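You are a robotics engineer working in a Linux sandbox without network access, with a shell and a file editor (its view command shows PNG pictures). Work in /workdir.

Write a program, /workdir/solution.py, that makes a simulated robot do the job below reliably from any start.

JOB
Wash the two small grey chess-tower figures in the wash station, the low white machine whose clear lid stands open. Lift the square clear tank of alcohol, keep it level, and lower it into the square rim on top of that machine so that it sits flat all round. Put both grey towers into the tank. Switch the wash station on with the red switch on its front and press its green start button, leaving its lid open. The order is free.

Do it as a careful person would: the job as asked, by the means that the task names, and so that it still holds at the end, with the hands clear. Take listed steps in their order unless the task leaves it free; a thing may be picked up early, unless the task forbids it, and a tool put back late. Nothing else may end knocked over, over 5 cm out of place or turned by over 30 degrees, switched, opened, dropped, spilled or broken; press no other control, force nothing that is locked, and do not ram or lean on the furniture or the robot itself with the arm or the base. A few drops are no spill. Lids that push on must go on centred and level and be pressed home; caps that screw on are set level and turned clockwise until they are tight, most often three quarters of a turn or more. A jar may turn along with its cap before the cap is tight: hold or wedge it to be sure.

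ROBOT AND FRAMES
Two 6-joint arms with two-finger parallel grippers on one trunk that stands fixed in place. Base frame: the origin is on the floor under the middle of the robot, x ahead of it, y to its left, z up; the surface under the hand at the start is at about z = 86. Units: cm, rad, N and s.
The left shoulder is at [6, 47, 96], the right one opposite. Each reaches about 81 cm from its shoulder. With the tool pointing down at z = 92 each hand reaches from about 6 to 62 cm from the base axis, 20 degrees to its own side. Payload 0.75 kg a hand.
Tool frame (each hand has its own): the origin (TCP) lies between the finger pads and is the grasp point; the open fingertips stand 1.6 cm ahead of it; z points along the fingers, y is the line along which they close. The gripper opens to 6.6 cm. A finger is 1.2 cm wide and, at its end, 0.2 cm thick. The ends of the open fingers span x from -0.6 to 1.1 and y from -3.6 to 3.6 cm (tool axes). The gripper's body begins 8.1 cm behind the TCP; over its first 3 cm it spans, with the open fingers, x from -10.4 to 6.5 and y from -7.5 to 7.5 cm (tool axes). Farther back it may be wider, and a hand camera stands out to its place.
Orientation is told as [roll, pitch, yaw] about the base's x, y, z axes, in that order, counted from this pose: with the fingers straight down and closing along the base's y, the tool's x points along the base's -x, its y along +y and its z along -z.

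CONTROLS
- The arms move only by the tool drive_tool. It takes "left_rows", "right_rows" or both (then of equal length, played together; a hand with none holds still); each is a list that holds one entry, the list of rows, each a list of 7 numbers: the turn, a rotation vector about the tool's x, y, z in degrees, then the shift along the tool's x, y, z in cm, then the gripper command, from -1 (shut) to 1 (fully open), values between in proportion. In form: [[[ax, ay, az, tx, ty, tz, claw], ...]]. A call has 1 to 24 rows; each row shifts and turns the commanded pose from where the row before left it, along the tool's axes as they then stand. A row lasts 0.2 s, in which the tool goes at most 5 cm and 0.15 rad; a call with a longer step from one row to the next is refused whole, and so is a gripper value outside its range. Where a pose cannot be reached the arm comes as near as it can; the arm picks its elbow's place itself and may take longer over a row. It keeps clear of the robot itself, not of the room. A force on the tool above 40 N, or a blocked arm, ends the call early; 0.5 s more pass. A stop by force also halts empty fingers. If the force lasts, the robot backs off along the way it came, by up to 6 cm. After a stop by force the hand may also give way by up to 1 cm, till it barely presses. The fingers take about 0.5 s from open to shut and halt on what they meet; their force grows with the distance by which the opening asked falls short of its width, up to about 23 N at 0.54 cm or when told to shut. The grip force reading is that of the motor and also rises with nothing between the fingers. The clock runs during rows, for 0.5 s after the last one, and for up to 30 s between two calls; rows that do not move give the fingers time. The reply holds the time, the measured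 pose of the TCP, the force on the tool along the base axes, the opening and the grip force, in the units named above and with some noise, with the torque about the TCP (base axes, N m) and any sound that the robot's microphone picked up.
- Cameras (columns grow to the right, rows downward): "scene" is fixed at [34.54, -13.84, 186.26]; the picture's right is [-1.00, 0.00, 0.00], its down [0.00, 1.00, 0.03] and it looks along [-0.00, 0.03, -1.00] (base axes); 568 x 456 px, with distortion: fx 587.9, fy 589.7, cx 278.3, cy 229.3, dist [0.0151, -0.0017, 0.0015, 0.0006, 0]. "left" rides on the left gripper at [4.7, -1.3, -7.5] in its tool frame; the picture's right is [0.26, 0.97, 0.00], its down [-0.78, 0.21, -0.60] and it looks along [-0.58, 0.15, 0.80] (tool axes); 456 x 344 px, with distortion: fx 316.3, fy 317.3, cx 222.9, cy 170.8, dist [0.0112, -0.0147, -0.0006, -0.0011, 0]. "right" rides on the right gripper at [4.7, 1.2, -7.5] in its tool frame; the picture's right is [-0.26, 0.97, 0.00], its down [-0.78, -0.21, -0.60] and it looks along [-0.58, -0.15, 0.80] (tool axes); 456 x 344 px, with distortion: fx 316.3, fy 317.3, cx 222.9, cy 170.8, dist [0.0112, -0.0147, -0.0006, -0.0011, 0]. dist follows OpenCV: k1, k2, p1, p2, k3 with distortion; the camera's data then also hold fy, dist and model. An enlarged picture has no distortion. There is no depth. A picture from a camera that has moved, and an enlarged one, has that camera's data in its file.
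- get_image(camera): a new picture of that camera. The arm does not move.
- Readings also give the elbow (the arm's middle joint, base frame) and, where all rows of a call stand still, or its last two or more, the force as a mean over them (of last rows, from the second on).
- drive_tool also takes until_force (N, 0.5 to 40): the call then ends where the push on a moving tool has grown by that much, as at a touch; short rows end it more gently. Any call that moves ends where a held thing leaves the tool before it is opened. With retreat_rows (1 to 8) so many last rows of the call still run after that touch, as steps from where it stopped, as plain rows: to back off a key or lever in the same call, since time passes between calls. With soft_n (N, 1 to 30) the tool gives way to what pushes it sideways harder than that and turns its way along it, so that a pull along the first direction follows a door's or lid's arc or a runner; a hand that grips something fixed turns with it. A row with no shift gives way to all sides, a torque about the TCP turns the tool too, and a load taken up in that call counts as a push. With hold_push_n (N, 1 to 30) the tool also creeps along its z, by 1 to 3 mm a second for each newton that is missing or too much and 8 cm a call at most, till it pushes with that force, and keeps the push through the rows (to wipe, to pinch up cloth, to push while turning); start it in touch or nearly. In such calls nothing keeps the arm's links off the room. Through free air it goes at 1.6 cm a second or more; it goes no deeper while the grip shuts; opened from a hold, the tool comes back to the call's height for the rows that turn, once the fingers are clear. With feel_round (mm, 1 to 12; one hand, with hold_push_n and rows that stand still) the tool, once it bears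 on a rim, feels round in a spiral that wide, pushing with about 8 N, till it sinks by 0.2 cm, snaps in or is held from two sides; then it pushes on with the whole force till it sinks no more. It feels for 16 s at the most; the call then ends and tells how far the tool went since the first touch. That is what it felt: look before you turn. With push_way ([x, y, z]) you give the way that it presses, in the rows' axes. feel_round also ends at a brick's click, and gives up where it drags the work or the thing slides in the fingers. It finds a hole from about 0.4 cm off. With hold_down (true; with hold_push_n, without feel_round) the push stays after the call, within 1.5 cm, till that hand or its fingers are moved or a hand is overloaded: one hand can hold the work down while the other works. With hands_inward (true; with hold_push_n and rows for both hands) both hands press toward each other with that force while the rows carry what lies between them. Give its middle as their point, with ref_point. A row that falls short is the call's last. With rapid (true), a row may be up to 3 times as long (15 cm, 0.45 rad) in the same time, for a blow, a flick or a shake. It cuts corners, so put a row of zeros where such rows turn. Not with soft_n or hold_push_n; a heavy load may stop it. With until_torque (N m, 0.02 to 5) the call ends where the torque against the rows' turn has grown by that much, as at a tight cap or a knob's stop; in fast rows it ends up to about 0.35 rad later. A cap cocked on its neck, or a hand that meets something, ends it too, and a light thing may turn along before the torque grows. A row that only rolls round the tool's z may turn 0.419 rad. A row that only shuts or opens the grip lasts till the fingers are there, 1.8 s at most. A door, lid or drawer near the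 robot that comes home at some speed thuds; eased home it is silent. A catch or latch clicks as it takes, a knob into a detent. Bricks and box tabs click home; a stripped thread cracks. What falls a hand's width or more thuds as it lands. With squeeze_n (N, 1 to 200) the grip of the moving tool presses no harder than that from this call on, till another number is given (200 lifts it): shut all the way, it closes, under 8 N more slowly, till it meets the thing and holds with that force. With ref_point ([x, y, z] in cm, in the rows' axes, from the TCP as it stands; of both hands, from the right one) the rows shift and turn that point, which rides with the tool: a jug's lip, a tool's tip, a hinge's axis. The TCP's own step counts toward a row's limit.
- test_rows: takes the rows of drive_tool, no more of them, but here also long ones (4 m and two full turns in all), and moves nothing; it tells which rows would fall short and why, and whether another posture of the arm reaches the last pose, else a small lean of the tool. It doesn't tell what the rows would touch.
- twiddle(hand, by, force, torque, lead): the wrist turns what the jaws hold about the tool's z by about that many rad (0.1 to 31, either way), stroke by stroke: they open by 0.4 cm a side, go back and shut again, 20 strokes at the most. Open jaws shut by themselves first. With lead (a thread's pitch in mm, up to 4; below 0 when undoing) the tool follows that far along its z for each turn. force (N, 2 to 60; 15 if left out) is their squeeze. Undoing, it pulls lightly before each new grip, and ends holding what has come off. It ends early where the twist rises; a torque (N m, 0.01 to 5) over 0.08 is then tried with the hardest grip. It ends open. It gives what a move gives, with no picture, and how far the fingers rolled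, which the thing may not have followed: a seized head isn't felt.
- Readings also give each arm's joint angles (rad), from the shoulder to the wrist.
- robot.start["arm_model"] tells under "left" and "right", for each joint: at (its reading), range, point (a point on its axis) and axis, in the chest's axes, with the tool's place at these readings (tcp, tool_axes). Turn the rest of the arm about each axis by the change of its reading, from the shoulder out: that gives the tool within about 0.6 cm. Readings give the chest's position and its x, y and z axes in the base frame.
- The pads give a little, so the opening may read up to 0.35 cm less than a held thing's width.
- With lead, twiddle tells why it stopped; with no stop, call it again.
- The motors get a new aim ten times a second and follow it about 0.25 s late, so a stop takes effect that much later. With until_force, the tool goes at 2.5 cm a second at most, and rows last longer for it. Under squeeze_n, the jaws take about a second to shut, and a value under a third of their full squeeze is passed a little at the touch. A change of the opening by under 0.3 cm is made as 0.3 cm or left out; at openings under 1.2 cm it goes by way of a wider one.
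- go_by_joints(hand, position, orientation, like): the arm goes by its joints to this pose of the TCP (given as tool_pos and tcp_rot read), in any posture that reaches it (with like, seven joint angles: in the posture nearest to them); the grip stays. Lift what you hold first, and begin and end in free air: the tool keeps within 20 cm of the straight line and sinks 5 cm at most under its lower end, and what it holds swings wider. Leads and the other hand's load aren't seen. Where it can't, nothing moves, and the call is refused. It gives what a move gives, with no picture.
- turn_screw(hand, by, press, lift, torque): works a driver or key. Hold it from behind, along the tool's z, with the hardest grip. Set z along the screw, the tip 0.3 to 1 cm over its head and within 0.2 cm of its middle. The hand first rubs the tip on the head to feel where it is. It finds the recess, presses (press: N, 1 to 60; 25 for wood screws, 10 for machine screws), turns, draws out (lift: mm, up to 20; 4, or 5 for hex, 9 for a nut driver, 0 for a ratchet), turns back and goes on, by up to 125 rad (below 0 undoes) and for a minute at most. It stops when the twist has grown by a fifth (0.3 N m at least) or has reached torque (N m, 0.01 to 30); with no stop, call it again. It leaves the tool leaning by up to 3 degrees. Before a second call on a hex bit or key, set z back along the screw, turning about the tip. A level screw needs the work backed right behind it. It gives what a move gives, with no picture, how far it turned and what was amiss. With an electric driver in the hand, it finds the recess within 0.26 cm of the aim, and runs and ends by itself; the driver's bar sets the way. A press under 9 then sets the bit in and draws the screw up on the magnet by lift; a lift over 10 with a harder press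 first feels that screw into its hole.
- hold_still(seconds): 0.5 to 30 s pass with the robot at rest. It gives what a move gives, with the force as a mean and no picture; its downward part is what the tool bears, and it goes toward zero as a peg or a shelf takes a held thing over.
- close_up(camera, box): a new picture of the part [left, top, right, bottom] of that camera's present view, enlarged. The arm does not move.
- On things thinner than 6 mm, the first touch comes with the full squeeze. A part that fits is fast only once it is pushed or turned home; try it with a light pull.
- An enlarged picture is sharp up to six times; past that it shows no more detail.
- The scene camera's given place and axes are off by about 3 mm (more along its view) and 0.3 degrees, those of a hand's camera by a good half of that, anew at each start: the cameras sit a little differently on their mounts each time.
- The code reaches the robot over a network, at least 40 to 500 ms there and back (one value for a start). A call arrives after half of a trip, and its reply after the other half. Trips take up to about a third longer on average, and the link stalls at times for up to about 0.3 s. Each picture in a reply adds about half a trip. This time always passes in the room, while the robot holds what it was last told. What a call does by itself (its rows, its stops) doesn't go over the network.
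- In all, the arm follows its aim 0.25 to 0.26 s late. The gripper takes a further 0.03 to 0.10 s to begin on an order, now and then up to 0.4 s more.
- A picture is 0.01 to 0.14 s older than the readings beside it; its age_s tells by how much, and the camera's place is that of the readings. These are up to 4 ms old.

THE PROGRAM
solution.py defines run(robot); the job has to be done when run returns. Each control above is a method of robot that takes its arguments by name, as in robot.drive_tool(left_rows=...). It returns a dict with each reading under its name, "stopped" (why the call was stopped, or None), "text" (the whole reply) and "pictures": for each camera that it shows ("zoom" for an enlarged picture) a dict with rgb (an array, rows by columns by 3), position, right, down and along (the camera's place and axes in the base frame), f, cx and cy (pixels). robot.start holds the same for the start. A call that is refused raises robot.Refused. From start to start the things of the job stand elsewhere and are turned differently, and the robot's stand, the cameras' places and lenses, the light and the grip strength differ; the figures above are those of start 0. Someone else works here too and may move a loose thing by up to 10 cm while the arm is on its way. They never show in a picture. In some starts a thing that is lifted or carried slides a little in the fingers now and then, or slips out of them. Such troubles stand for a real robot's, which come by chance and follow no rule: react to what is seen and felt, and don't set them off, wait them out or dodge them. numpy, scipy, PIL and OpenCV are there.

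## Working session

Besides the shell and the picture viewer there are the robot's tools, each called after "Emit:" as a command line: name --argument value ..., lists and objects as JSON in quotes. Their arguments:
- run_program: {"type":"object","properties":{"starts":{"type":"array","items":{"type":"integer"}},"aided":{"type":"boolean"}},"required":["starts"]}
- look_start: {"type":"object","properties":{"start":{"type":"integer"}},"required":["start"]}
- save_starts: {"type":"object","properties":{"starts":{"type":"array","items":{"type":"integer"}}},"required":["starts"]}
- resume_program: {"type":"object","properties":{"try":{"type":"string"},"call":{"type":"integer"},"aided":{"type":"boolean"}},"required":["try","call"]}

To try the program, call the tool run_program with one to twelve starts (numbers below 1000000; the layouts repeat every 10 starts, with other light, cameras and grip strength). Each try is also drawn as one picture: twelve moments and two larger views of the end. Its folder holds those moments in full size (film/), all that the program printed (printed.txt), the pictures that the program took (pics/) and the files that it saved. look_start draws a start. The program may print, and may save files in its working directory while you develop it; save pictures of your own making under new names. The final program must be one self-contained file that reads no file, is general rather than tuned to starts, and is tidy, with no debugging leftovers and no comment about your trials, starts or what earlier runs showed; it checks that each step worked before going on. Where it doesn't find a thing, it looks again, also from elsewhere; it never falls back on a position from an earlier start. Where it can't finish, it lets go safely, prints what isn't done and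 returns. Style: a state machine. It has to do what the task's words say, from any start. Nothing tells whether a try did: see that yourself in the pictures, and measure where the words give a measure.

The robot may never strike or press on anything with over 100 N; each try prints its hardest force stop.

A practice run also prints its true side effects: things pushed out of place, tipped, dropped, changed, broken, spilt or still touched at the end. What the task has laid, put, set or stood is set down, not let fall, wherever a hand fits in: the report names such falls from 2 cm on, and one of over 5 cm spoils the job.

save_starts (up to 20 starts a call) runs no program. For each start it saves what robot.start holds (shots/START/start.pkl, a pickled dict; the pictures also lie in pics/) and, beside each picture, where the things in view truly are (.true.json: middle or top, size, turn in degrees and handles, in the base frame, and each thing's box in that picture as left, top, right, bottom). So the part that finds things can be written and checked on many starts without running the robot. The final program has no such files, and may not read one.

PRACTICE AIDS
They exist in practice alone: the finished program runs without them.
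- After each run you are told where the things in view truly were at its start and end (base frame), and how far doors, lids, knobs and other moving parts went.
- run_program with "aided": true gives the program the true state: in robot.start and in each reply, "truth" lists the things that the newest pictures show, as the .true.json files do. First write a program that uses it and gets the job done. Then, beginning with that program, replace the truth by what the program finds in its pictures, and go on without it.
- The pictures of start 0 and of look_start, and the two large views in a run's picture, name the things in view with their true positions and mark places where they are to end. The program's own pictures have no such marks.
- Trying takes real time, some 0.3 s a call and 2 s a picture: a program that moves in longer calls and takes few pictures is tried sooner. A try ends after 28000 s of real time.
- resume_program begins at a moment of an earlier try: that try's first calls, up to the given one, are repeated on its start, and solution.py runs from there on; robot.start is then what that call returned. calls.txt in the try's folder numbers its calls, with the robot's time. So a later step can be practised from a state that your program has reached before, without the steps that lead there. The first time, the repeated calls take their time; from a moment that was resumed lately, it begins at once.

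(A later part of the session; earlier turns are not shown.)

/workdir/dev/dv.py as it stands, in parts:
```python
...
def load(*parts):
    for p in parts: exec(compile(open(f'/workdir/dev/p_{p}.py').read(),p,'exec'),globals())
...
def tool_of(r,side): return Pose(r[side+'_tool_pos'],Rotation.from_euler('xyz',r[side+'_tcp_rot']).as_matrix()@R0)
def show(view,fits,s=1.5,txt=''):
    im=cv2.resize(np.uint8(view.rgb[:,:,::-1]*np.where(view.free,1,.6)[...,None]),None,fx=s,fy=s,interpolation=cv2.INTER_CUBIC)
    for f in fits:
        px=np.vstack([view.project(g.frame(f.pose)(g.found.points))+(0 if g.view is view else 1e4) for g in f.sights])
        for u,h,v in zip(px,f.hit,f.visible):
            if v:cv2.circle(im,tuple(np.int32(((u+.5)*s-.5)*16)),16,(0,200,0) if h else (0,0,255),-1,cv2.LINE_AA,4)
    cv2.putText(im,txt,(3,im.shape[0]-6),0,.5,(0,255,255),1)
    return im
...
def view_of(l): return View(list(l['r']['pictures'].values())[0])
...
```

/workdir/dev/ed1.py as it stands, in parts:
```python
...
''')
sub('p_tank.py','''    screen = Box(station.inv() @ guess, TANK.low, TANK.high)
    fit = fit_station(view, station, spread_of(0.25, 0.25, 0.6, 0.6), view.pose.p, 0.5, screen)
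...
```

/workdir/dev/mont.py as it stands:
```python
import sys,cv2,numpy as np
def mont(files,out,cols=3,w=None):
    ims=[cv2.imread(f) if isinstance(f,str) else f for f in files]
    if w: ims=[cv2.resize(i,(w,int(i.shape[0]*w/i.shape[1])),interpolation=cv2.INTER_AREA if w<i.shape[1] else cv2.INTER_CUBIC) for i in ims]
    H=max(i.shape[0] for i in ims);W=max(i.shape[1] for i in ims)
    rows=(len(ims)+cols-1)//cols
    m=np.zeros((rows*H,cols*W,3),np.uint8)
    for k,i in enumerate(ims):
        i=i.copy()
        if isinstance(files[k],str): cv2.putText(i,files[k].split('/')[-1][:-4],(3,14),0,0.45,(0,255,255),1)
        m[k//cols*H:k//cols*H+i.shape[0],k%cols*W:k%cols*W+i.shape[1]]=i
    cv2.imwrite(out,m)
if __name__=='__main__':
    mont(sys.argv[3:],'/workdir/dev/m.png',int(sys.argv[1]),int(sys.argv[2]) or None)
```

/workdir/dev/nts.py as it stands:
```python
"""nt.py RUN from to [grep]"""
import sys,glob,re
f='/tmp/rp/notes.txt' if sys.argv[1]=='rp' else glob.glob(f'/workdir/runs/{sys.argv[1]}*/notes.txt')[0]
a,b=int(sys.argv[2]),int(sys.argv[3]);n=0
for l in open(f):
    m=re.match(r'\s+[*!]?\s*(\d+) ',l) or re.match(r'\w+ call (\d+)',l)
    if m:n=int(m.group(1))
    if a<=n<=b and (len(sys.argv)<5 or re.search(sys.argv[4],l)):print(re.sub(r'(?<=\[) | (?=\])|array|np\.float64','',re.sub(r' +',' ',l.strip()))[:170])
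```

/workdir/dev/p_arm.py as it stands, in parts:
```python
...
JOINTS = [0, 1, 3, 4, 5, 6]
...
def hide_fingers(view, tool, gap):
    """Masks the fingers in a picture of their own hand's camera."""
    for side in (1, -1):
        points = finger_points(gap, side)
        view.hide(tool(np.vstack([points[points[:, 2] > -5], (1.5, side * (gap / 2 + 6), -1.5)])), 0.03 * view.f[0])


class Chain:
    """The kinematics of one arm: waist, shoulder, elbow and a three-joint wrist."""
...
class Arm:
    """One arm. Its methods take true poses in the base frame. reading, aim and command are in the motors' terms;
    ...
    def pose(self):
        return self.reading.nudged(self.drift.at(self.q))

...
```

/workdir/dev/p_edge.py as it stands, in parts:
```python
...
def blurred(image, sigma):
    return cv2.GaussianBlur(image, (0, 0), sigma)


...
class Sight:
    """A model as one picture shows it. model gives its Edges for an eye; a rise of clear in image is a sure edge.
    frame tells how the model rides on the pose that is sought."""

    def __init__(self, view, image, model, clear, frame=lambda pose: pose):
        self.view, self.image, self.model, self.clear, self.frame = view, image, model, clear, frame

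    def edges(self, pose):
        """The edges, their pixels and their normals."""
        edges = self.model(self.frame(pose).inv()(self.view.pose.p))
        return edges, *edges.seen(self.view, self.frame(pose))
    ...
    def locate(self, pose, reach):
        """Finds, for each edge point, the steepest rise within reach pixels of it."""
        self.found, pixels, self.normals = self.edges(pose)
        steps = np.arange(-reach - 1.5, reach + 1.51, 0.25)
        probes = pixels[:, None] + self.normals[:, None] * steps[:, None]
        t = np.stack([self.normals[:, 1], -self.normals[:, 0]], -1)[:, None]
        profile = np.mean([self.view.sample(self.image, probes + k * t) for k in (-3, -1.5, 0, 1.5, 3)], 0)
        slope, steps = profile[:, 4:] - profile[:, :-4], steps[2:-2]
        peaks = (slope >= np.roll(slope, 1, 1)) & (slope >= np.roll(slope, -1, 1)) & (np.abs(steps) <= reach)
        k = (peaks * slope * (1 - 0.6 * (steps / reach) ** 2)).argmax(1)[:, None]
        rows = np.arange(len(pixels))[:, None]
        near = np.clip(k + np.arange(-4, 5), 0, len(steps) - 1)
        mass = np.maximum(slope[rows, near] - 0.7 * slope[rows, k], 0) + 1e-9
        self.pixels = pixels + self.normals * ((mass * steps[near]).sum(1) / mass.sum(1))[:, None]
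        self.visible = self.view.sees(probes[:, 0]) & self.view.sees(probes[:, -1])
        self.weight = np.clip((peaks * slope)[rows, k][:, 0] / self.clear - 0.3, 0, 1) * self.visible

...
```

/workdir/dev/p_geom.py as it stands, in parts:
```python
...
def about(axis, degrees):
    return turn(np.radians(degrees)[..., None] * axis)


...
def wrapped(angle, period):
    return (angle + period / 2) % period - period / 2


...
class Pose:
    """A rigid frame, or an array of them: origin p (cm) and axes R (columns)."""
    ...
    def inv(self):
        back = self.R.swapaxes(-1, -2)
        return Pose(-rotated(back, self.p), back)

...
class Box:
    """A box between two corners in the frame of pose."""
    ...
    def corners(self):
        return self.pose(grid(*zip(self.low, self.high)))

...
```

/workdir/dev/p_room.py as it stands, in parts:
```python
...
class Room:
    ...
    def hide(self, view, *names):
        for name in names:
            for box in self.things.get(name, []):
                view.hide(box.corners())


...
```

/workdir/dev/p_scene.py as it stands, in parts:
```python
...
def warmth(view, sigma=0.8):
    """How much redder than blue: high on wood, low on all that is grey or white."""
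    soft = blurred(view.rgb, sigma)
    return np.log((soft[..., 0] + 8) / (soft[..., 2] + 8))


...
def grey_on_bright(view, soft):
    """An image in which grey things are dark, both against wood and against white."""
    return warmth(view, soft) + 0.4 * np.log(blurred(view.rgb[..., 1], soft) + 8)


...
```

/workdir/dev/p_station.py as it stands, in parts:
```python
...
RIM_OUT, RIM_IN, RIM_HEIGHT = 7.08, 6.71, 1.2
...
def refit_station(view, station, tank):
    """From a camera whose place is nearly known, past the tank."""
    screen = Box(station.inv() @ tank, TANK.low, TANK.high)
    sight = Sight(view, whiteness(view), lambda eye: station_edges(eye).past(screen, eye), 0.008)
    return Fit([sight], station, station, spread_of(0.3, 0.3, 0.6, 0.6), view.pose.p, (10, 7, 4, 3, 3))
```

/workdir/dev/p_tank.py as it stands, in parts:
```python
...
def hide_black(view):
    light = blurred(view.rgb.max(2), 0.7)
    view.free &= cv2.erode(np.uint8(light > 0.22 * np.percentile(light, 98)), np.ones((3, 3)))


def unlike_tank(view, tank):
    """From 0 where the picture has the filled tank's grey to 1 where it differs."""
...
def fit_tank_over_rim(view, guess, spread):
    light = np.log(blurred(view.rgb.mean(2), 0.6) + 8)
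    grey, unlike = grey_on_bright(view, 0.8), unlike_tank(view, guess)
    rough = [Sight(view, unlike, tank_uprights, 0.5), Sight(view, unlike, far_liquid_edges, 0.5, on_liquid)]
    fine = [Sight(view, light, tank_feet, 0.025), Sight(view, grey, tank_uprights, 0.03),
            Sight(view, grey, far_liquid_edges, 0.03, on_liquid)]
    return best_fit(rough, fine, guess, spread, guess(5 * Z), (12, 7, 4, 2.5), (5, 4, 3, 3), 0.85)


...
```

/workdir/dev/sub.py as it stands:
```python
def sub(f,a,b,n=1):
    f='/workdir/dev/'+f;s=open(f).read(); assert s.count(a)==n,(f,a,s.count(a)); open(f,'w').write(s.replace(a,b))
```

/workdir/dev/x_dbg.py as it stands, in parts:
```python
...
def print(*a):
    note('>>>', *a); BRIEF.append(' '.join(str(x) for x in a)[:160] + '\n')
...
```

Emit:
run_program --starts '[3,6]' --aided true

```text
start 3: the program ran to its end; ended at 250 s after 136 calls; force stops 1, the hardest at 40 N; side effects: none; picture: runs/016_start3/film.png
truly, at the start (base frame, cm): wash tank middle [42.0, -24.0, 91.0], turned 180.0 degrees; wash station tank seat top [46.0, -3.0, 92.0], turned -90.0 degrees; sticky tower figure middle [30.2, 4.6, 88.6], turned -42.0 degrees; washed tower figure middle [41.9, 11.9, 88.6], turned 66.0 degrees; wash station power switch middle [34.4, 5.4, 89.1], slid to 0.0 (shut 0.0, open 1.4); wash station start button middle [34.8, -10.9, 89.1], slid to -0.0 (shut 0.0, open 0.3); uv chamber start button middle [34.1, 26.6, 89.1], slid to -0.0 (shut 0.0, open 0.3); resin printer lid middle [45.9, -45.5, 108.3], turned to -0.0 degrees (shut 0.0, open 92.0); uv chamber lid middle [44.9, 35.0, 101.7], turned to -0.0 degrees (shut 0.0, open 92.0); wash station middle [46.0, -3.0, 89.6], turned -90.0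 degrees; resin printer power switch middle [34.1, -37.1, 89.1], slid to 0.0 (shut 0.0, open 1.4); uv chamber middle [45.0, 35.0, 96.0], turned -90.0 degrees; wash station lid middle [63.8, -3.0, 102.9], turned to 92.0 degrees (shut 0.0, open 92.0); resin printer middle [46.0, -50.0, 101.0], turned -90.0 degrees
truly, at the end (base frame, cm): wash tank middle [46.2, -2.9, 97.0], turned -90.0 degrees; wash station tank seat top [46.0, -3.0, 92.0], turned -90.0 degrees; sticky tower figure middle [46.4, -5.0, 97.2], turned 57.0 degrees; washed tower figure middle [46.7, -0.2, 97.2], turned 153.0 degrees; wash station power switch middle [34.4, 4.0, 89.1], slid to 1.4 (shut 0.0, open 1.4); wash station start button middle [34.8, -10.9, 89.1], slid to -0.0 (shut 0.0, open 0.3); resin printer power switch middle [34.1, -37.1, 89.1], slid to 0.0 (shut 0.0, open 1.4); uv chamber lid middle [44.9, 35.0, 101.7], turned to -0.0 degrees (shut 0.0, open 92.0); resin printer lid middle [45.9, -45.5, 108.3], turned to -0.0 degrees (shut 0.0, open 92.0); uv chamber start button middle [34.1, 26.6, 89.1], slid to -0.0 (shut 0.0, open 0.3); uv chamber middle [45.0, 35.0, 96.0], turned -90.0 degrees; resin printer middle [46.0, -50.0, 101.0], turned -90.0 degrees
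truly, parts that move: wash station power switch slides from 0 (shut) to 14 (open) mm: 0 at the start, 0 to 14 on the way, 14 at the end; wash station start button slides from 0 (shut) to 3 (open) mm: -0 at the start, -0 to 2.5 on the way, -0 at the end; uv chamber start button slides from 0 (shut) to 3 (open) mm: -0 at the start, -0 to -0 on the way, -0 at the end; resin printer lid turns from 0 (shut) to 92 (open) degrees: -0 at the start, -0 to -0 on the way, -0 at the end; uv chamber lid turns from 0 (shut) to 92 (open) degrees: -0 at the start, -0 to -0 on the way, -0 at the end; resin printer power switch slides from 0 (shut) to 14 (open) mm: 0 at the start, 0 to 0 on the way, 0 at the end; wash station lid turns from 0 (shut) to 92 (open) degrees: 92 at the start, 92 to 92 on the way, 92 at the end; resin bench middle chest top drawer slides from 0 (shut) to 400 (open) mm: 0 at the start, 0 to 0 on the way, 0 at the end
fetch_tower: the tower is not where it was
! 95 seat_tank stopped in row 13 (right hand): the force on the tool passed its limit at 40 N (the readings are from after the stop); the commanded pose is now the measur
The job is done.
t 249.9 calls 136 pics 45 cpu 33

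start 6: the program ran to its end; ended at 461 s after 264 calls; force stops 13, the hardest at 40 N; side effects: none; picture: runs/016_start6/film.png
truly, at the start (base frame, cm): wash tank middle [52.0, -34.0, 91.0], turned 180.0 degrees; wash station tank seat top [56.0, -13.0, 92.0], turned -90.0 degrees; sticky tower figure middle [42.4, 5.2, 88.6], turned 39.0 degrees; washed tower figure middle [56.3, 3.9, 88.6], turned 32.0 degrees; wash station power switch middle [44.4, -4.6, 89.1], slid to 0.0 (shut 0.0, open 1.4); wash station start button middle [44.8, -20.9, 89.1], slid to -0.0 (shut 0.0, open 0.3); resin printer power switch middle [44.1, -47.1, 89.1], slid to 0.0 (shut 0.0, open 1.4); uv chamber lid middle [54.9, 25.0, 101.7], turned to -0.0 degrees (shut 0.0, open 92.0); resin printer lid middle [55.9, -55.5, 108.3], turned to -0.0 degrees (shut 0.0, open 92.0); model car body middle [41.0, 70.0, 88.0], turned -90.0 degrees; wash station middle [56.0, -13.0, 89.6], turned -90.0 degrees; uv chamber middle [55.0, 25.0, 96.0], turned -90.0 degrees; model car body middle [52.0, 70.0, 88.0], turned -90.0 degrees
truly, at the end (base frame, cm): wash tank middle [56.0, -13.0, 97.0], turned -91.0 degrees; sticky tower figure middle [57.2, -10.5, 97.2], turned 57.0 degrees; washed tower figure middle [57.1, -15.1, 97.2], turned -3.0 degrees; wash station power switch middle [44.3, -6.0, 89.1], slid to 1.4 (shut 0.0, open 1.4); wash station start button middle [44.7, -20.9, 89.1], slid to -0.0 (shut 0.0, open 0.3); resin printer power switch middle [44.1, -47.1, 89.1], slid to 0.0 (shut 0.0, open 1.4); uv chamber lid middle [54.9, 25.0, 101.7], turned to -0.0 degrees (shut 0.0, open 92.0); resin printer lid middle [55.9, -55.5, 108.3], turned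 to -0.0 degrees (shut 0.0, open 92.0); uv chamber middle [55.0, 25.0, 96.0], turned -90.0 degrees
truly, parts that move: wash station power switch slides from 0 (shut) to 14 (open) mm: 0 at the start, 0 to 14 on the way, 14 at the end; wash station start button slides from 0 (shut) to 3 (open) mm: -0 at the start, -0 to 2.1 on the way, -0 at the end; resin printer power switch slides from 0 (shut) to 14 (open) mm: 0 at the start, 0 to 0 on the way, 0 at the end; uv chamber lid turns from 0 (shut) to 92 (open) degrees: -0 at the start, -0 to -0 on the way, -0 at the end; resin printer lid turns from 0 (shut) to 92 (open) degrees: -0 at the start, -0 to -0 on the way, -0 at the end; wash station lid turns from 0 (shut) to 92 (open) degrees: 92 at the start, 92 to 92 on the way, 92 at the end; uv chamber start button slides from 0 (shut) to 3 (open) mm: -0 at the start, -0 to -0 on the way, -0 at the end; resin bench middle chest top drawer slides from 0 (shut) to 400 (open) mm: 0 at the start, 0 to 0 on the way, 0 at the end
! 121 seat_tank stopped in row 10 (right hand): the force on the tool passed its limit at 40 N (the readings are from after the stop); the commanded pose is now the measu
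! 132 seat_tank stopped in row 2 (right hand): the force on the tool passed its limit at 40 N (the readings are from after the stop); the commanded pose is now the measur
! 139 seat_tank stopped in row 5 (right hand): the force on the tool passed its limit at 40 N (the readings are from after the stop); the commanded pose is now the measur
! 141 seat_tank stopped in row 11 (right hand): the force on the tool passed its limit at 40 N (the readings are from after the stop); the commanded pose is now the measu
! 146 seat_tank stopped in row 12 (right hand): the force on the tool passed its limit at 40 N (the readings are from after the stop); the commanded pose is now the measu
! 153 seat_tank stopped in row 3 (right hand): the force on the tool passed its limit at 40 N (the readings are from after the stop); the commanded pose is now the measur
! 160 seat_tank stopped in row 4 (right hand): the force on the tool passed its limit at 40 N (the readings are from after the stop); the commanded pose is now the measur
! 162 seat_tank stopped in row 9 (right hand): the force on the tool passed its limit at 40 N (the readings are from after the stop); the commanded pose is now the measur
seat_tank: the tank does not go into the rim
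! 170 recover stopped in row 4 (right hand): the force on the tool passed its limit at 40 N (the readings are from after the stop); the commanded pose is now the measured
! 203 seat_tank stopped in row 13 (right hand): the force on the tool passed its limit at 40 N (the readings are from after the stop); the commanded pose is now the measu
! 214 seat_tank stopped in row 2 (right hand): the force on the tool passed its limit at 40 N (the readings are from after the stop); the commanded pose is now the measur
t 460.6 calls 264 pics 78 cpu 73
```

```bash
cd /workdir/dev && python nts.py 016_start3 86 104 | grep -v "tower fig" | cut -c1-150; echo; python nts.py 016_start6 108 146 | grep -v "tower fig\|refit" | cut -c1-140
```

```text
seat_tank call 87 t 171.0
* 88 wash tank ([45.4, -5.0, 101.9], 1, -91.0, None)
88 refit_station 0.97/95 at [45.73 -3.5 92.08] moved [0.02 0.01 0.09] [-0.1 0.1 0.2]
88 fit_tank_over_rim 0.79/106 at [45.48 -5.71 96.89] moved [0.46 -0.65 0.2] [1.8 -1.1 -0.3]
tank over seat [-0.22 -2.2 4.9] [0.4 -1.2 -0.3] middle [-0.32 -2.23 9.9]
90 r reach True at [38.44 -3.24 101.22] miss [-0.08 0.04 0.05] lag [0. -0.3 -2.3] F [-17.6, -20.0, -18.0] gap 0.38 slack 7 clear 0.8
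* 91 wash tank ([45.2, -3.3, 99.6], 4, -89.0, None)
91 refit_station 0.96/75 at [45.74 -3.5 92.08] moved [0.03 0.02 0.08] [-0.1 0.1 0.1]
91 fit_tank_over_rim 0.80/112 at [44.98 -4.27 94.55] moved [-0.06 0.02 -0.13] [0.6 0.2 0.3]
tank over seat [-0.72 -0.76 2.56] [-2.5 2.9 1.] middle [-0.48 -0.53 7.54]
* 92 wash tank ([45.2, -3.2, 99.7], 4, -89.0, None)
93 r reach True at [38.27 -3.02 101.38] miss [0.12 -0.1 -0.01] lag [-0.1 -0.2 -2.3] F [-17.1, -20.5, -19.3] gap 0.38 slack 7 clear 0.9
94 r reach True at [38.46 -3.05 99.87] miss [-0.07 -0.07 -0.25] lag [-0. -0.1 -2.1] F [2.2, 3.1, -2.3] gap 0.38 slack 8 clear -0.6
! 95 seat_tank 184.5 stopped in row 13 (right hand): the force on the tool passed its limit at 40 N (the readings are from after the stop); the comman
96 r push False at [39.67 -2.36 99.49] lag [-0. -0. -0.1] F [0.5, 2.1, -1.4] gap 0.36 slack 6 clear -0.4
97 r push True at [39.47 -2.72 98.19] lag [-0.3 -0.4 -0.2] F [1.1, -0.2, 9.0] gap 0.29 slack 7 clear -1.7
* 98 wash tank ([46.2, -2.9, 97.0], 0, -90.0, None)
98 refit_station 0.99/71 at [45.77 -3.45 92.07] moved [0.06 0.06 0.07] [-0.1 0.1 0.2]
98 fit_tank_over_rim 0.82/68 at [45.82 -3.46 92.05] moved [0.12 0.05 0.05] [-0.2 0.4 0.7]
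tank over seat [0.12 0.05 0.05] [-0.2 0.4 0.7] middle [0.15 0.07 5.05]
release_tank call 99 t 187.9
100 r set_fingers at [39.74 -2.38 98.38] lag [-0. -0. -0.1] F [3.0, 4.5, 2.8] gap 2.77 slack 7 clear -1.5
101 r push True at [39.96 -5.88 105.06] lag [0. 0. -0.5] F [-1.8, 0.1, -9.0] gap 2.77 slack 6 clear 6.4
102 r push True at [39.99 -8.62 110.35] lag [-0. 0.1 -0.5] F [-0.5, -0.2, -7.8] gap 2.77 slack 5 clear 6.4
103 r travel at [19.85 -36.16 112.14] lag [-0.1 -0.2 0.2] F [6.5, 4.1, 5.5] gap 6.57 slack 22 clear 6.1
104 refit_station 0.99/70 at [45.74 -3.52 92.08] moved [0.04 -0.01 0.08] [-0.2 0.1 0.1]
104 fit_tank_over_rim 0.87/82 at [45.84 -3.37 92.06] moved [0.13 0.14 0.06] [0.2 -0.1 0.3]
tank over seat [0.13 0.15 0.06] [0.2 -0.1 0.3] middle [0.12 0.13 5.06]

108 r set_fingers at [52.38 -27.78 92.54] lag [-0.1 0. -0.5] F [-11.0, -3.2, 3.3] gap 0.28 slack 18 clear -0.1
lift_tank call 108 t 201.7
109 r reach True at [52.09 -27.89 95.61] miss [0.29 0.11 0.93] lag [-0.6 0. -1.6] F [-13.1, -7.5, -15.6] gap 0.4 slack 15 clear 2.9
110 r reach False at [52.69 -27.68 98.88] miss [-0.31 -0.1 1.41] lag [-0.3 0.2 -3.] F [0.4, -1.0, -22.6] gap 0.4 slack 13 clear 4.0
111 r reach True at [52.61 -27.63 103.65] miss [-0.23 -0.15 0.38] lag [-0.1 0.4 -3.4] F [5.0, 4.1, -18.1] gap 0.4 slack 11 clear 5.0
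carry_tank call 111 t 209.9
seat_tank call 113 t 218.6
* 114 wash tank ([55.2, -14.4, 102.3], 2, -90.0, None)
114 fit_tank_over_rim 0.64/116 at [56.29 -14.75 97.25] moved [0.61 -0.21 -0.21] [3. -1.4 0.5]
tank over seat [-0. -1.71 5.24] [1.5 -2.2 1.] middle [-0.19 -1.85 10.24]
* 115 wash tank ([55.3, -14.4, 102.4], 2, -90.0, None)
116 r reach True at [49.06 -12.79 101.97] miss [0.06 -0.05 -0.06] lag [-0.1 -0.1 -2.4] F [-25.5, -15.5, -19.9] gap 0.4 slack 6 clear 1.0
* 117 wash tank ([54.9, -13.0, 99.9], 7, -91.0, None)
117 fit_tank_over_rim 0.66/128 at [55.83 -14.05 94.74] moved [0.34 -0.29 -0.06] [-1.4 -0.8 0.6]
tank over seat [-0.46 -1.01 2.74] [-4.2 1.8 0.5] middle [-0.31 -0.65 7.72]
119 r reach True at [48.92 -12.63 102.07] miss [-0.03 -0.03 0.02] lag [-0.1 -0.1 -2.4] F [-2.1, -0.7, -11.3] gap 0.4 slack 6 clear 0.8
120 r reach True at [49.06 -12.58 100.41] miss [-0.17 -0.08 -0.07] lag [0.1 0. -2.4] F [20.4, 12.9, 0.1] gap 0.4 slack 7 clear -0.4
! 121 seat_tank 229.9 stopped in row 10 (right hand): the force on the tool passed its limit at 40 N (the readings are from after the stop);
122 r push False at [49.71 -12.37 100.38] lag [0. -0. -0.] F [7.4, 2.0, 2.8] gap 0.4 slack 6 clear -0.2
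123 r push True at [49.81 -12.86 99.88] lag [0.2 -0.5 0.9] F [-0.3, -3.0, 11.5] gap 0.35 slack 6 clear -0.7
* 124 wash tank ([55.4, -13.0, 97.6], 6, -92.0, None)
124 fit_tank_over_rim 0.82/68 at [55.41 -13.3 92.7] moved [-0.88 -0.27 0.69] [-1.8 4.3 0.2]
tank over seat [-0.88 -0.27 0.69] [-1.8 4.3 0.2] middle [-0.51 -0.11 5.68]
126 r reach False at [49.72 -12.68 100.07] miss [-0.4 0.45 3.02] lag [0.6 -1. -2.2] F [20.8, 3.5, -2.0] gap 0.4 slack 7 clear -0.5
* 127 wash tank ([55.4, -12.8, 97.9], 4, -91.0, None)
127 fit_tank_over_rim 0.84/67 at [55.42 -13.12 92.93] moved [-0.95 0.56 0.22] [-0.1 1.8 -0.5]
tank over seat [-0.87 -0.08 0.93] [-2.1 4.3 -0.1] middle [-0.49 0.1 5.91]
! 132 seat_tank 244.8 stopped in row 2 (right hand): the force on the tool passed its limit at 40 N (the readings are from after the stop); 
133 r reach False at [49.8 -13.23 100.46] miss [-0.18 -0.08 1.24] lag [-0. -0. -0.] F [0.1, 1.0, -3.0] gap 0.38 slack 7 clear -0.5
* 134 wash tank ([55.5, -13.5, 98.3], 5, -91.0, None)
134 fit_tank_over_rim 0.87/94 at [55.67 -13.98 93.33] moved [0.16 -0.1 -0.01] [0.2 -0.8 -0.2]
tank over seat [-0.63 -0.95 1.33] [-3.5 3.6 -0.5] middle [-0.31 -0.64 6.31]
138 r reach True at [49.61 -13.05 101.13] miss [-0.06 -0.15 0.65] lag [0.1 0. -2.8] F [14.9, 8.8, -12.0] gap 0.4 slack 6 clear 0.0
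! 139 seat_tank 253.0 stopped in row 5 (right hand): the force on the tool passed its limit at 40 N (the readings are from after the stop); 
140 r reach True at [49.68 -13.14 100.2] miss [-0.13 -0.06 -0.16] lag [-0. -0. 0.] F [-14.6, -6.9, -9.8] gap 0.35 slack 7 clear -0.3
! 141 seat_tank 257.0 stopped in row 11 (right hand): the force on the tool passed its limit at 40 N (the readings are from after the stop);
142 r push False at [50.24 -12.47 99.26] lag [0. -0. -0.] F [-0.4, 0.0, 0.1] gap 0.28 slack 6 clear -1.0
143 r push True at [50.29 -12.58 99.22] lag [0.1 -0.1 0.5] F [9.1, 4.9, 10.5] gap 0.3 slack 6 clear -0.8
* 144 wash tank ([56.0, -12.8, 97.6], 5, -92.0, None)
144 fit_tank_over_rim 0.89/65 at [56.24 -13.18 92.48] moved [-0.05 -0.15 0.48] [-2.3 2.1 -0.2]
tank over seat [-0.05 -0.15 0.48] [-2.3 2.1 -0.2] middle [0.13 0.06 5.47]
! 146 seat_tank 264.1 stopped in row 12 (right hand): the force on the tool passed its limit at 40 N (the readings are from after the stop);
```

```bash
cd /workdir/dev
cat > g1.py <<'EOF'
from dv import *
import dv
def cases(*runs):
    for run in runs:
      for f in sorted(glob.glob(f'/workdir/runs/{run}*/log.pkl')):
        L=pickle.load(open(f,'rb'))['LOG'];T={}
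        for i,l in enumerate(L):
            T.update({t['name']:t for t in l['r'].get('truth',[])})
            if 'meta' not in l:continue
            m=l['meta'];P=lambda k:Pose(*m[k]);v=view_of(l);lp=P('left');v.pose=lp@tool_of(l['last'],'left').inv()@v.pose;hide_fingers(v,lp,6.6)
            S=P('station');t=T['wash tank'];st=T['wash station'];S1=Pose([*st['centre'][:2],92],about(Z,st['yaw']+90))
            mid=S(S1.inv()(np.array(t['centre'])))
            yield dict(name=f.split('/')[-2][:3]+'_'+f.split('/')[-2][9:]+':%d'%l['n'],v=v,top=view_of(L[i+1]),S=S,G=P('guess'),spread=m['spread'],seat=P('seat'),mid=mid,tilt=t['tilt'],yaw=t['yaw']+S.yaw-S1.yaw,t=t,right=P('right'),last=l['last'])
def ready(c):
    v=c['v'];f=refit_station(v,c['S'],c['G']);v.pose=c['S']@f.pose.inv()@v.pose;hide_black(v)
    for side in(90,180):v.hide(Box(c['S']@Pose(R=about(Z,side)),(RIM_IN,-RIM_OUT,0),(RIM_OUT,RIM_OUT,RIM_HEIGHT)).corners())
    return v
RT=about(Z,45)  # columns: radial, tangential
def err(c,K):
    lean=np.degrees(K.R[:2,2]@RT[:2,:2])
    return '%s lean %s %.1f yaw %4.1f'%(np.array2string((K(5*Z)-c['mid'])@RT,precision=2,floatmode='fixed',sign=' '),np.array2string(lean,precision=1,floatmode='fixed',sign=' '),K.tilt,wrapped(K.yaw-c['yaw'],90))
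if __name__=='__main__':
  ims=[]
  for k,c in enumerate(cases(*sys.argv[1:])):
    v=ready(c);f=fit_tank_over_rim(v,c['G'],c['spread'])
    if k==0:print(c['t']);B=block_diag(RT,RT);print(np.sqrt(np.diag(B.T@f.doubt@B))*[1,1,1,57,57,57])
    print(c['name'],'z%.1f'%(c['mid'][2]-97),'T',c['tilt'],'| prior',err(c,c['G']),'| fit %.2f'%f.share,err(c,f.pose))
EOF
python g1.py 016
```

```text
{'name': 'wash tank', 'centre': [45.4, -5.0, 101.9], 'size': [13.0, 13.0, 10.0], 'yaw': -91.0, 'tilt': 1, 'foot_top_z': [96.8, 107.0]}
[0.03 0.11 0.05 0.63 0.66 0.61]
016_3:88 z4.9 T 1 | prior [ 0.35  0.46 -0.20] lean [ 1.0  1.0] 1.4 yaw  1.0 | fit 0.79 [ 0.04 -0.34  0.01] lean [-1.1  0.5] 1.2 yaw  0.6
016_3:91 z2.6 T 4 | prior [ 0.12 -0.40  0.07] lean [ 4.1  0.4] 4.1 yaw -0.2 | fit 0.81 [ 0.61  0.03 -0.15] lean [ 3.6 -0.4] 3.6 yaw  0.4
016_3:98 z-0.0 T 0 | prior [-0.21  0.07  0.00] lean [ 0.0  0.0] 0.0 yaw -0.0 | fit 0.89 [ 0.53  0.45 -0.04] lean [ 0.1 -0.3] 0.3 yaw  0.1
016_3:104 z-0.0 T 0 | prior [-0.21  0.07  0.00] lean [ 0.0  0.0] 0.0 yaw -0.0 | fit 0.87 [-0.04  0.11  0.09] lean [-0.2 -0.0] 0.2 yaw  0.4
016_6:114 z5.3 T 2 | prior [ 0.10 -0.06  0.15] lean [ 0.4  1.7] 1.7 yaw  0.5 | fit 0.60 [ 0.13 -0.65  0.04] lean [-2.6  0.5] 2.6 yaw  1.1
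016_6:117 z2.9 T 7 | prior [ 0.03 -0.71 -0.11] lean [ 3.8  0.2] 3.8 yaw  1.0 | fit 0.65 [ 0.11 -0.90 -0.07] lean [ 4.4  1.8] 4.7 yaw  1.7
016_6:124 z0.6 T 6 | prior [ 0.42 -0.42 -0.60] lean [ 0.0  0.0] 0.0 yaw  2.0 | fit 0.81 [-0.01 -0.08  0.11] lean [ 4.3 -1.9] 4.7 yaw  2.2
016_6:127 z0.9 T 4 | prior [ 0.17 -1.12 -0.21] lean [ 3.2 -0.4] 3.2 yaw  1.4 | fit 0.84 [ 0.01 -0.08  0.05] lean [ 4.6 -1.6] 4.9 yaw  1.0
016_6:134 z1.3 T 5 | prior [ 0.05 -0.08  0.01] lean [ 5.6 -0.5] 5.7 yaw  0.8 | fit 0.76 [ 0.01 -0.15  0.08] lean [ 5.4 -1.5] 5.6 yaw  1.4
016_6:144 z0.6 T 5 | prior [-0.14 -0.14 -0.60] lean [ 0.0  0.0] 0.0 yaw  2.0 | fit 0.89 [-0.04 -0.11 -0.04] lean [ 3.4  0.1] 3.4 yaw  2.6
016_6:148 z0.1 T 1 | prior [-0.03 -0.11 -0.55] lean [ 3.8 -1.5] 4.1 yaw  1.9 | fit 0.88 [-0.08 -0.12  0.00] lean [ 1.1 -0.9] 1.4 yaw  0.8
016_6:155 z1.2 T 5 | prior [-0.22 -0.26  0.04] lean [ 5.7  0.4] 5.7 yaw  0.1 | fit 0.55 [ 0.01 -0.73 -0.14] lean [ 3.7  0.4] 3.7 yaw  0.2
016_6:165 z0.6 T 6 | prior [ 0.14 -0.42 -0.60] lean [ 0.0  0.0] 0.0 yaw  0.0 | fit 0.80 [ 0.04  0.35 -0.22] lean [ 3.8 -1.6] 4.1 yaw  1.7
016_6:195 z5.8 T 1 | prior [-0.02  0.03  0.07] lean [ 0.5  1.5] 1.5 yaw  0.5 | fit 0.62 [ 0.03 -0.82 -0.17] lean [-3.4  0.3] 3.4 yaw  1.3
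016_6:198 z3.0 T 6 | prior [ 0.13 -0.64 -0.21] lean [ 4.0  0.4] 4.0 yaw  0.7 | fit 0.66 [ 0.04 -0.70 -0.11] lean [ 2.5  1.2] 2.8 yaw  0.6
016_6:206 z0.6 T 5 | prior [-0.21 -0.07 -0.60] lean [ 0.0  0.0] 0.0 yaw  0.0 | fit 0.84 [-0.11 -0.02  0.11] lean [ 4.4 -1.4] 4.6 yaw  1.9
016_6:209 z1.0 T 4 | prior [ 0.02 -0.89 -0.26] lean [ 2.7 -1.0] 2.9 yaw  1.1 | fit 0.83 [-0.04 -0.07  0.02] lean [ 4.0 -1.4] 4.2 yaw  1.4
016_6:216 z1.3 T 5 | prior [ 0.00 -0.24 -0.02] lean [ 5.7 -0.5] 5.7 yaw  0.7 | fit 0.66 [-0.15 -0.64 -0.08] lean [ 5.1 -0.3] 5.1 yaw  0.3
016_6:225 z0.0 T 0 | prior [-0.14 -0.00  0.00] lean [ 0.0  0.0] 0.0 yaw  1.0 | fit 0.82 [-0.05 -0.03  0.04] lean [ 1.1 -0.2] 1.1 yaw  1.6
016_6:231 z0.0 T 0 | prior [-0.07  0.07  0.00] lean [ 0.0  0.0] 0.0 yaw  1.0 | fit 0.89 [ 0.01  0.10  0.09] lean [ 0.2 -0.0] 0.2 yaw  0.6
```

```bash
cd /workdir/dev && cat > g2.py <<'EOF'
from g1 import *
ims=[]
for c in cases(*sys.argv[1].split(',')):
    if c['name'] not in sys.argv[2:]:continue
    v=ready(c);f=fit_tank_over_rim(v,c['G'],c['spread']);im=cv2.convertScaleAbs(show(v,[f],1.6,c['name']),alpha=1.5);ims.append(im)
mont(ims,'m.png',2,730)
EOF
python g2.py 016 016_3:91 016_3:98 016_6:114 016_6:117
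```

```text
(no output)
```

View /workdir/dev/m.png

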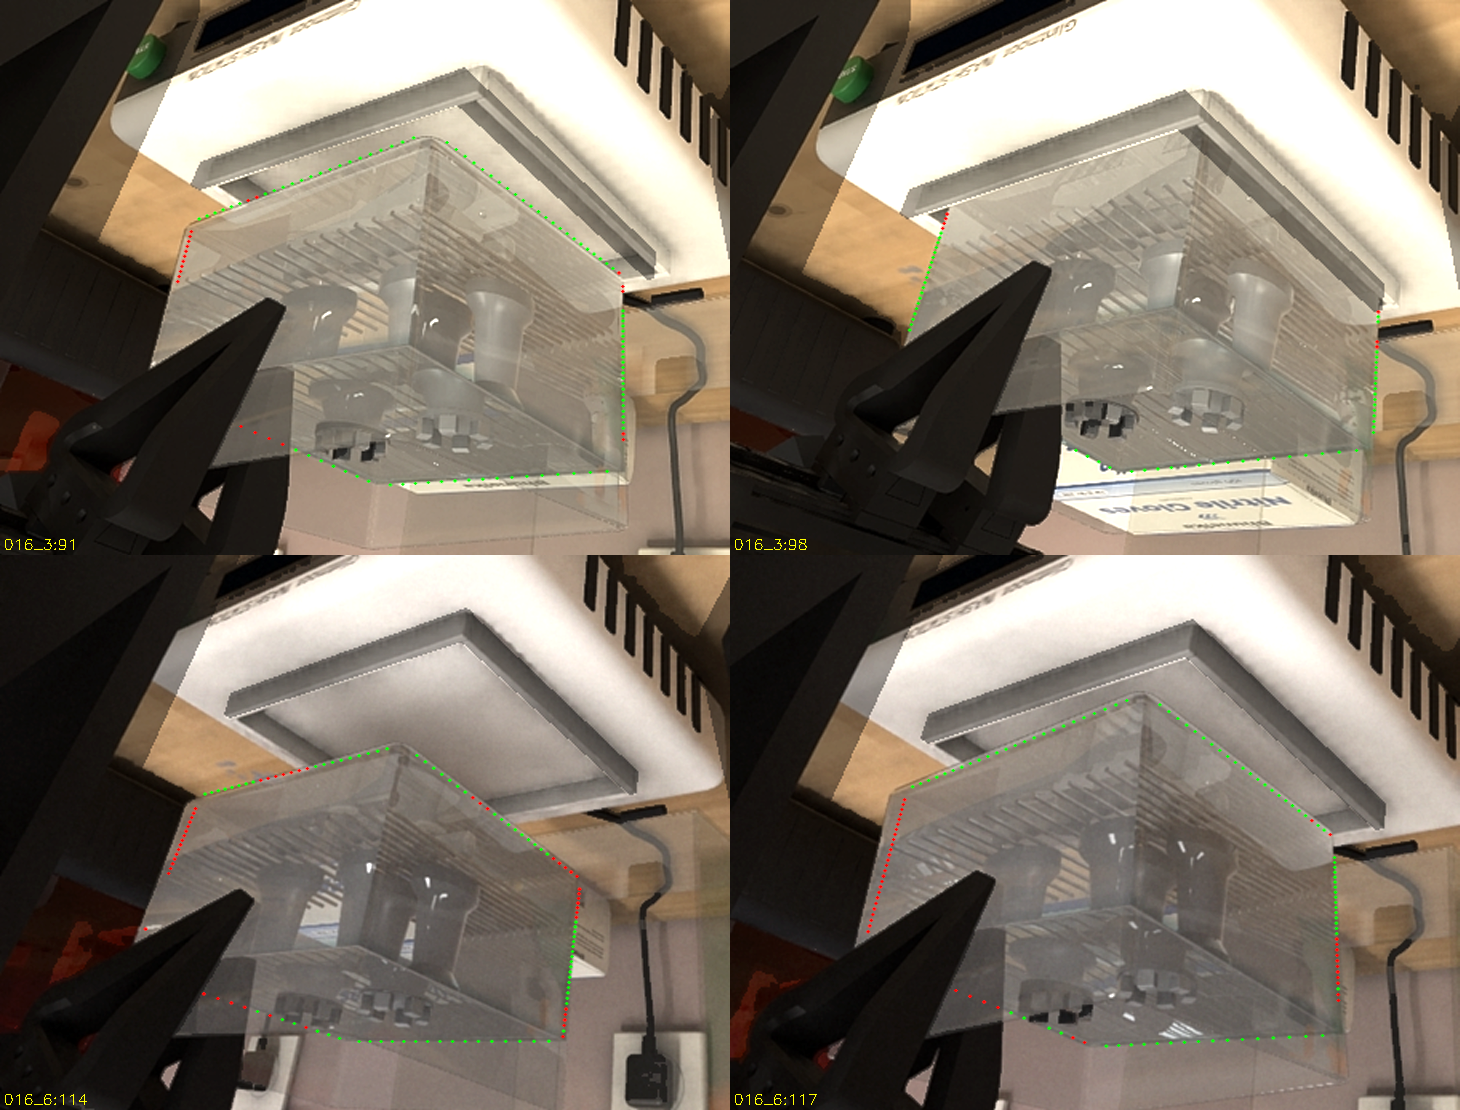

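```bash
cd /workdir/dev && python - <<'EOF'
from sub import sub
sub('g1.py','''        L=pickle.load(open(f,'rb'))['LOG'];T={}
''','''        D=pickle.load(open(f,'rb'));L=D['LOG'];T={};ch=Chain(D['start'],'right')
''')
sub('g1.py','''            if 'meta' not in l:continue
''','''            if 'left_rows' in l['kw']:lr=tool_of(l['r'],'left')
            if 'meta' not in l:continue
''')
sub('g1.py',"tool_of(l['last'],'left').inv()","lr.inv()")
sub('g1.py',"last=l['last'])","last=l['last'],ch=ch)")
sub('g1.py',"@v.pose;hide_black(v)\n","""@v.pose
    class A:pose=c['right'];chain=c['ch'];q=np.array(c['last']['right_joint angles'])[JOINTS];gap=c['last']['right_finger_gap']
    Arm.hide(A,v)
""")
sub('p_edge.py','''        slope, steps = profile[:, 4:] - profile[:, :-4], steps[2:-2]
''','''        slope, steps = profile[:, 4:] - profile[:, :-4], steps[2:-2]
        if slope.ndim > 2:
            slope = np.linalg.norm(slope, axis=-1)
''')
sub('p_edge.py','''    frame tells how the model rides on the pose that is sought."""''','''    In an image of several channels any change counts. frame tells how the model rides on the pose that is sought."""''')
sub('p_tank.py','''    grey, unlike = grey_on_bright(view, 0.8), unlike_tank(view, guess)
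''','''    colour, unlike = np.dstack([blurred(light, 0.6), 1.5 * warmth(view, 1.0)]), unlike_tank(view, guess)
''')
sub('p_tank.py','''Sight(view, grey, tank_uprights, 0.03),
            Sight(view, grey, far_liquid_edges, 0.03, on_liquid)]''','''Sight(view, colour, tank_uprights, 0.05),
            Sight(view, colour, far_liquid_edges, 0.05, on_liquid)]''')
EOF
python g1.py 016 | tail -20 | cut -c1-22,68-; python g2.py 016 016_3:91 016_3:98 016_6:114 016_6:117
```

```text
016_3:88 z4.9 T 1 | pryaw  1.0 | fit 0.83 [-0.02 -0.11  0.03] lean [ 0.6 -1.8] 1.9 yaw  1.2
016_3:91 z2.6 T 4 | pryaw -0.2 | fit 0.81 [ 0.06 -0.39 -0.05] lean [ 4.0 -0.2] 4.0 yaw  0.0
016_3:98 z-0.0 T 0 | p yaw -0.0 | fit 0.93 [-0.03  0.01  0.04] lean [ 0.8 -0.2] 0.9 yaw  0.8
016_3:104 z-0.0 T 0 | 0 yaw -0.0 | fit 0.99 [-0.03  0.07  0.06] lean [ 0.1 -0.5] 0.5 yaw  0.4
016_6:114 z5.3 T 2 | p yaw  0.5 | fit 0.78 [ 0.07 -0.21 -0.01] lean [-0.0 -1.6] 1.6 yaw -0.2
016_6:117 z2.9 T 7 | p yaw  1.0 | fit 0.73 [-0.01 -0.07  0.36] lean [ 5.3  0.3] 5.3 yaw -0.1
016_6:124 z0.6 T 6 | p yaw  2.0 | fit 0.97 [ 0.01 -0.02  0.09] lean [ 3.5 -1.7] 3.9 yaw  1.7
016_6:127 z0.9 T 4 | p yaw  1.4 | fit 0.96 [ 0.01 -0.05  0.03] lean [ 3.6 -1.5] 3.9 yaw  0.7
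016_6:134 z1.3 T 5 | p yaw  0.8 | fit 0.98 [ 0.02 -0.17  0.03] lean [ 4.3 -0.3] 4.3 yaw  0.8
016_6:144 z0.6 T 5 | p yaw  2.0 | fit 0.98 [ 0.02 -0.18 -0.13] lean [ 3.9  1.8] 4.3 yaw  1.5
016_6:148 z0.1 T 1 | p yaw  1.9 | fit 0.97 [-0.04 -0.17 -0.08] lean [ 0.8 -1.1] 1.4 yaw  0.2
016_6:155 z1.2 T 5 | p yaw  0.1 | fit 0.42 [ 0.11 -0.42 -0.17] lean [ 3.8  0.4] 3.8 yaw  0.2
016_6:165 z0.6 T 6 | p yaw  0.0 | fit 0.94 [-0.11 -0.13  0.00] lean [ 3.2 -1.9] 3.7 yaw  1.6
016_6:195 z5.8 T 1 | p yaw  0.5 | fit 0.76 [ 0.00 -0.18 -0.10] lean [-0.5 -2.1] 2.1 yaw -0.2
016_6:198 z3.0 T 6 | p yaw  0.7 | fit 0.84 [ 0.01 -0.22 -0.11] lean [ 5.5 -0.3] 5.5 yaw  1.3
016_6:206 z0.6 T 5 | p yaw  0.0 | fit 0.94 [-0.06 -0.08 -0.01] lean [ 3.4 -2.0] 3.9 yaw  1.0
016_6:209 z1.0 T 4 | p yaw  1.1 | fit 0.96 [-0.00 -0.16 -0.07] lean [ 3.4 -1.3] 3.6 yaw  0.8
016_6:216 z1.3 T 5 | p yaw  0.7 | fit 0.86 [ 0.00 -0.21 -0.06] lean [ 5.1 -1.2] 5.3 yaw  1.6
016_6:225 z0.0 T 0 | p yaw  1.0 | fit 0.94 [-0.02 -0.15 -0.07] lean [ 0.9  0.1] 0.9 yaw  1.2
016_6:231 z0.0 T 0 | p yaw  1.0 | fit 0.99 [ 0.06 -0.06 -0.06] lean [-0.0 -0.1] 0.1 yaw -0.1
```

View /workdir/dev/m.png

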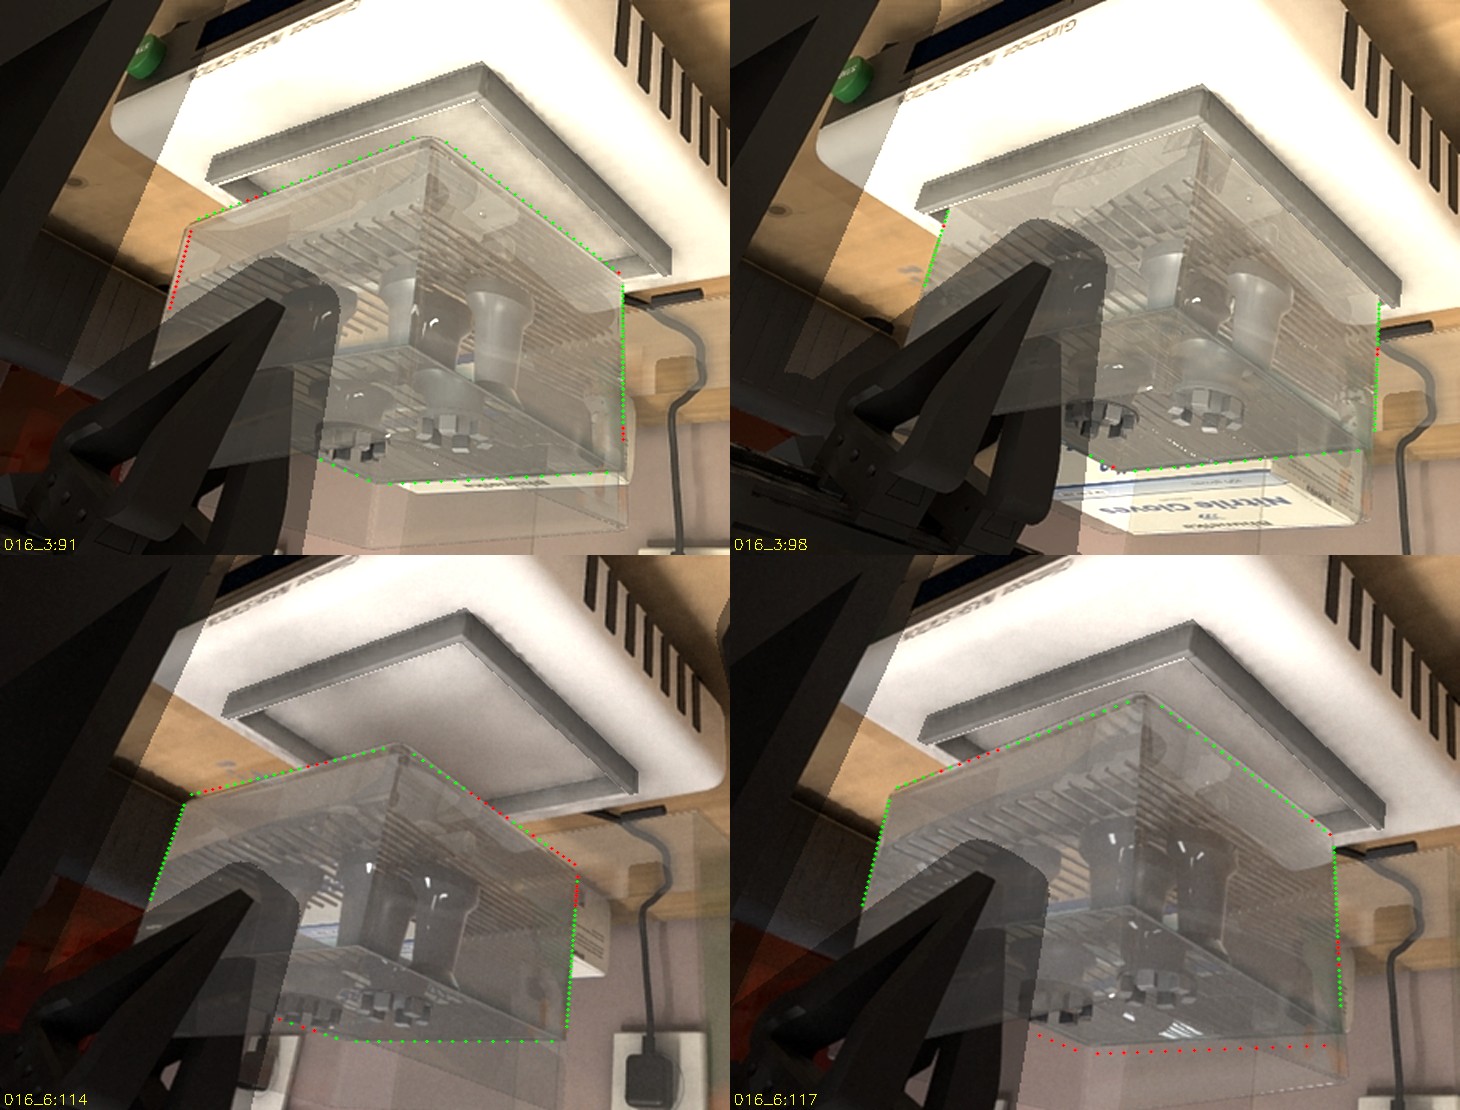

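```bash
cd /workdir/dev && python - <<'EOF'
from sub import sub
sub('p_tank.py','(12, 7, 4, 2.5), (5, 4, 3, 3), 0.85)','(12, 7, 4), (12, 8, 6, 4, 3, 3), 0.92)')
sub('g1.py',"'| prior',err(c,c['G']),'| fit %.2f'%f.share,err(c,f.pose))","*(['| prior',err(c,c['G'])] if 0 else []),'| fit %.2f'%f.share,err(c,f.pose))")
EOF
python g1.py 016 | tail -20
```

```text
016_3:88 z4.9 T 1 | fit 0.82 [ 0.00 -0.22 -0.00] lean [ 0.5 -3.8] 3.8 yaw  0.5
016_3:91 z2.6 T 4 | fit 0.84 [ 0.04 -0.29 -0.01] lean [ 4.8 -0.6] 4.9 yaw -0.4
016_3:98 z-0.0 T 0 | fit 0.93 [-0.03  0.01  0.04] lean [ 0.8 -0.2] 0.9 yaw  0.8
016_3:104 z-0.0 T 0 | fit 0.99 [-0.03  0.07  0.06] lean [ 0.1 -0.5] 0.5 yaw  0.5
016_6:114 z5.3 T 2 | fit 0.80 [ 0.08 -0.25 -0.01] lean [ 0.2 -1.6] 1.6 yaw -0.2
016_6:117 z2.9 T 7 | fit 0.77 [-0.09 -0.19  0.01] lean [ 5.7 -0.9] 5.8 yaw  1.4
016_6:124 z0.6 T 6 | fit 0.97 [ 0.01 -0.02  0.09] lean [ 3.5 -1.8] 3.9 yaw  1.7
016_6:127 z0.9 T 4 | fit 0.96 [ 0.01 -0.05  0.03] lean [ 3.6 -1.6] 3.9 yaw  0.7
016_6:134 z1.3 T 5 | fit 0.89 [ 0.01 -0.21  0.03] lean [ 4.7 -0.9] 4.8 yaw  1.6
016_6:144 z0.6 T 5 | fit 0.98 [ 0.02 -0.18 -0.13] lean [ 3.9  1.8] 4.3 yaw  1.5
016_6:148 z0.1 T 1 | fit 0.97 [-0.04 -0.16 -0.08] lean [ 0.8 -1.1] 1.4 yaw  0.2
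016_6:155 z1.2 T 5 | fit 0.45 [ 0.10 -0.36 -0.14] lean [ 3.2  0.8] 3.3 yaw  0.1
016_6:165 z0.6 T 6 | fit 0.93 [-0.11 -0.13  0.00] lean [ 3.2 -1.9] 3.7 yaw  1.6
016_6:195 z5.8 T 1 | fit 0.77 [ 0.03 -0.26 -0.13] lean [ 0.2 -2.2] 2.2 yaw -0.1
016_6:198 z3.0 T 6 | fit 0.85 [ 0.02 -0.24 -0.11] lean [ 5.7 -0.2] 5.7 yaw  1.3
016_6:206 z0.6 T 5 | fit 0.94 [-0.06 -0.09 -0.01] lean [ 3.3 -1.9] 3.9 yaw  1.0
016_6:209 z1.0 T 4 | fit 0.96 [ 0.00 -0.16 -0.08] lean [ 3.4 -1.4] 3.6 yaw  0.8
016_6:216 z1.3 T 5 | fit 0.84 [ 0.00 -0.19 -0.06] lean [ 5.0 -0.9] 5.1 yaw  1.4
016_6:225 z0.0 T 0 | fit 0.94 [-0.02 -0.15 -0.07] lean [ 0.9  0.2] 0.9 yaw  1.1
016_6:231 z0.0 T 0 | fit 0.99 [ 0.06 -0.06 -0.06] lean [-0.0 -0.1] 0.1 yaw -0.1
```

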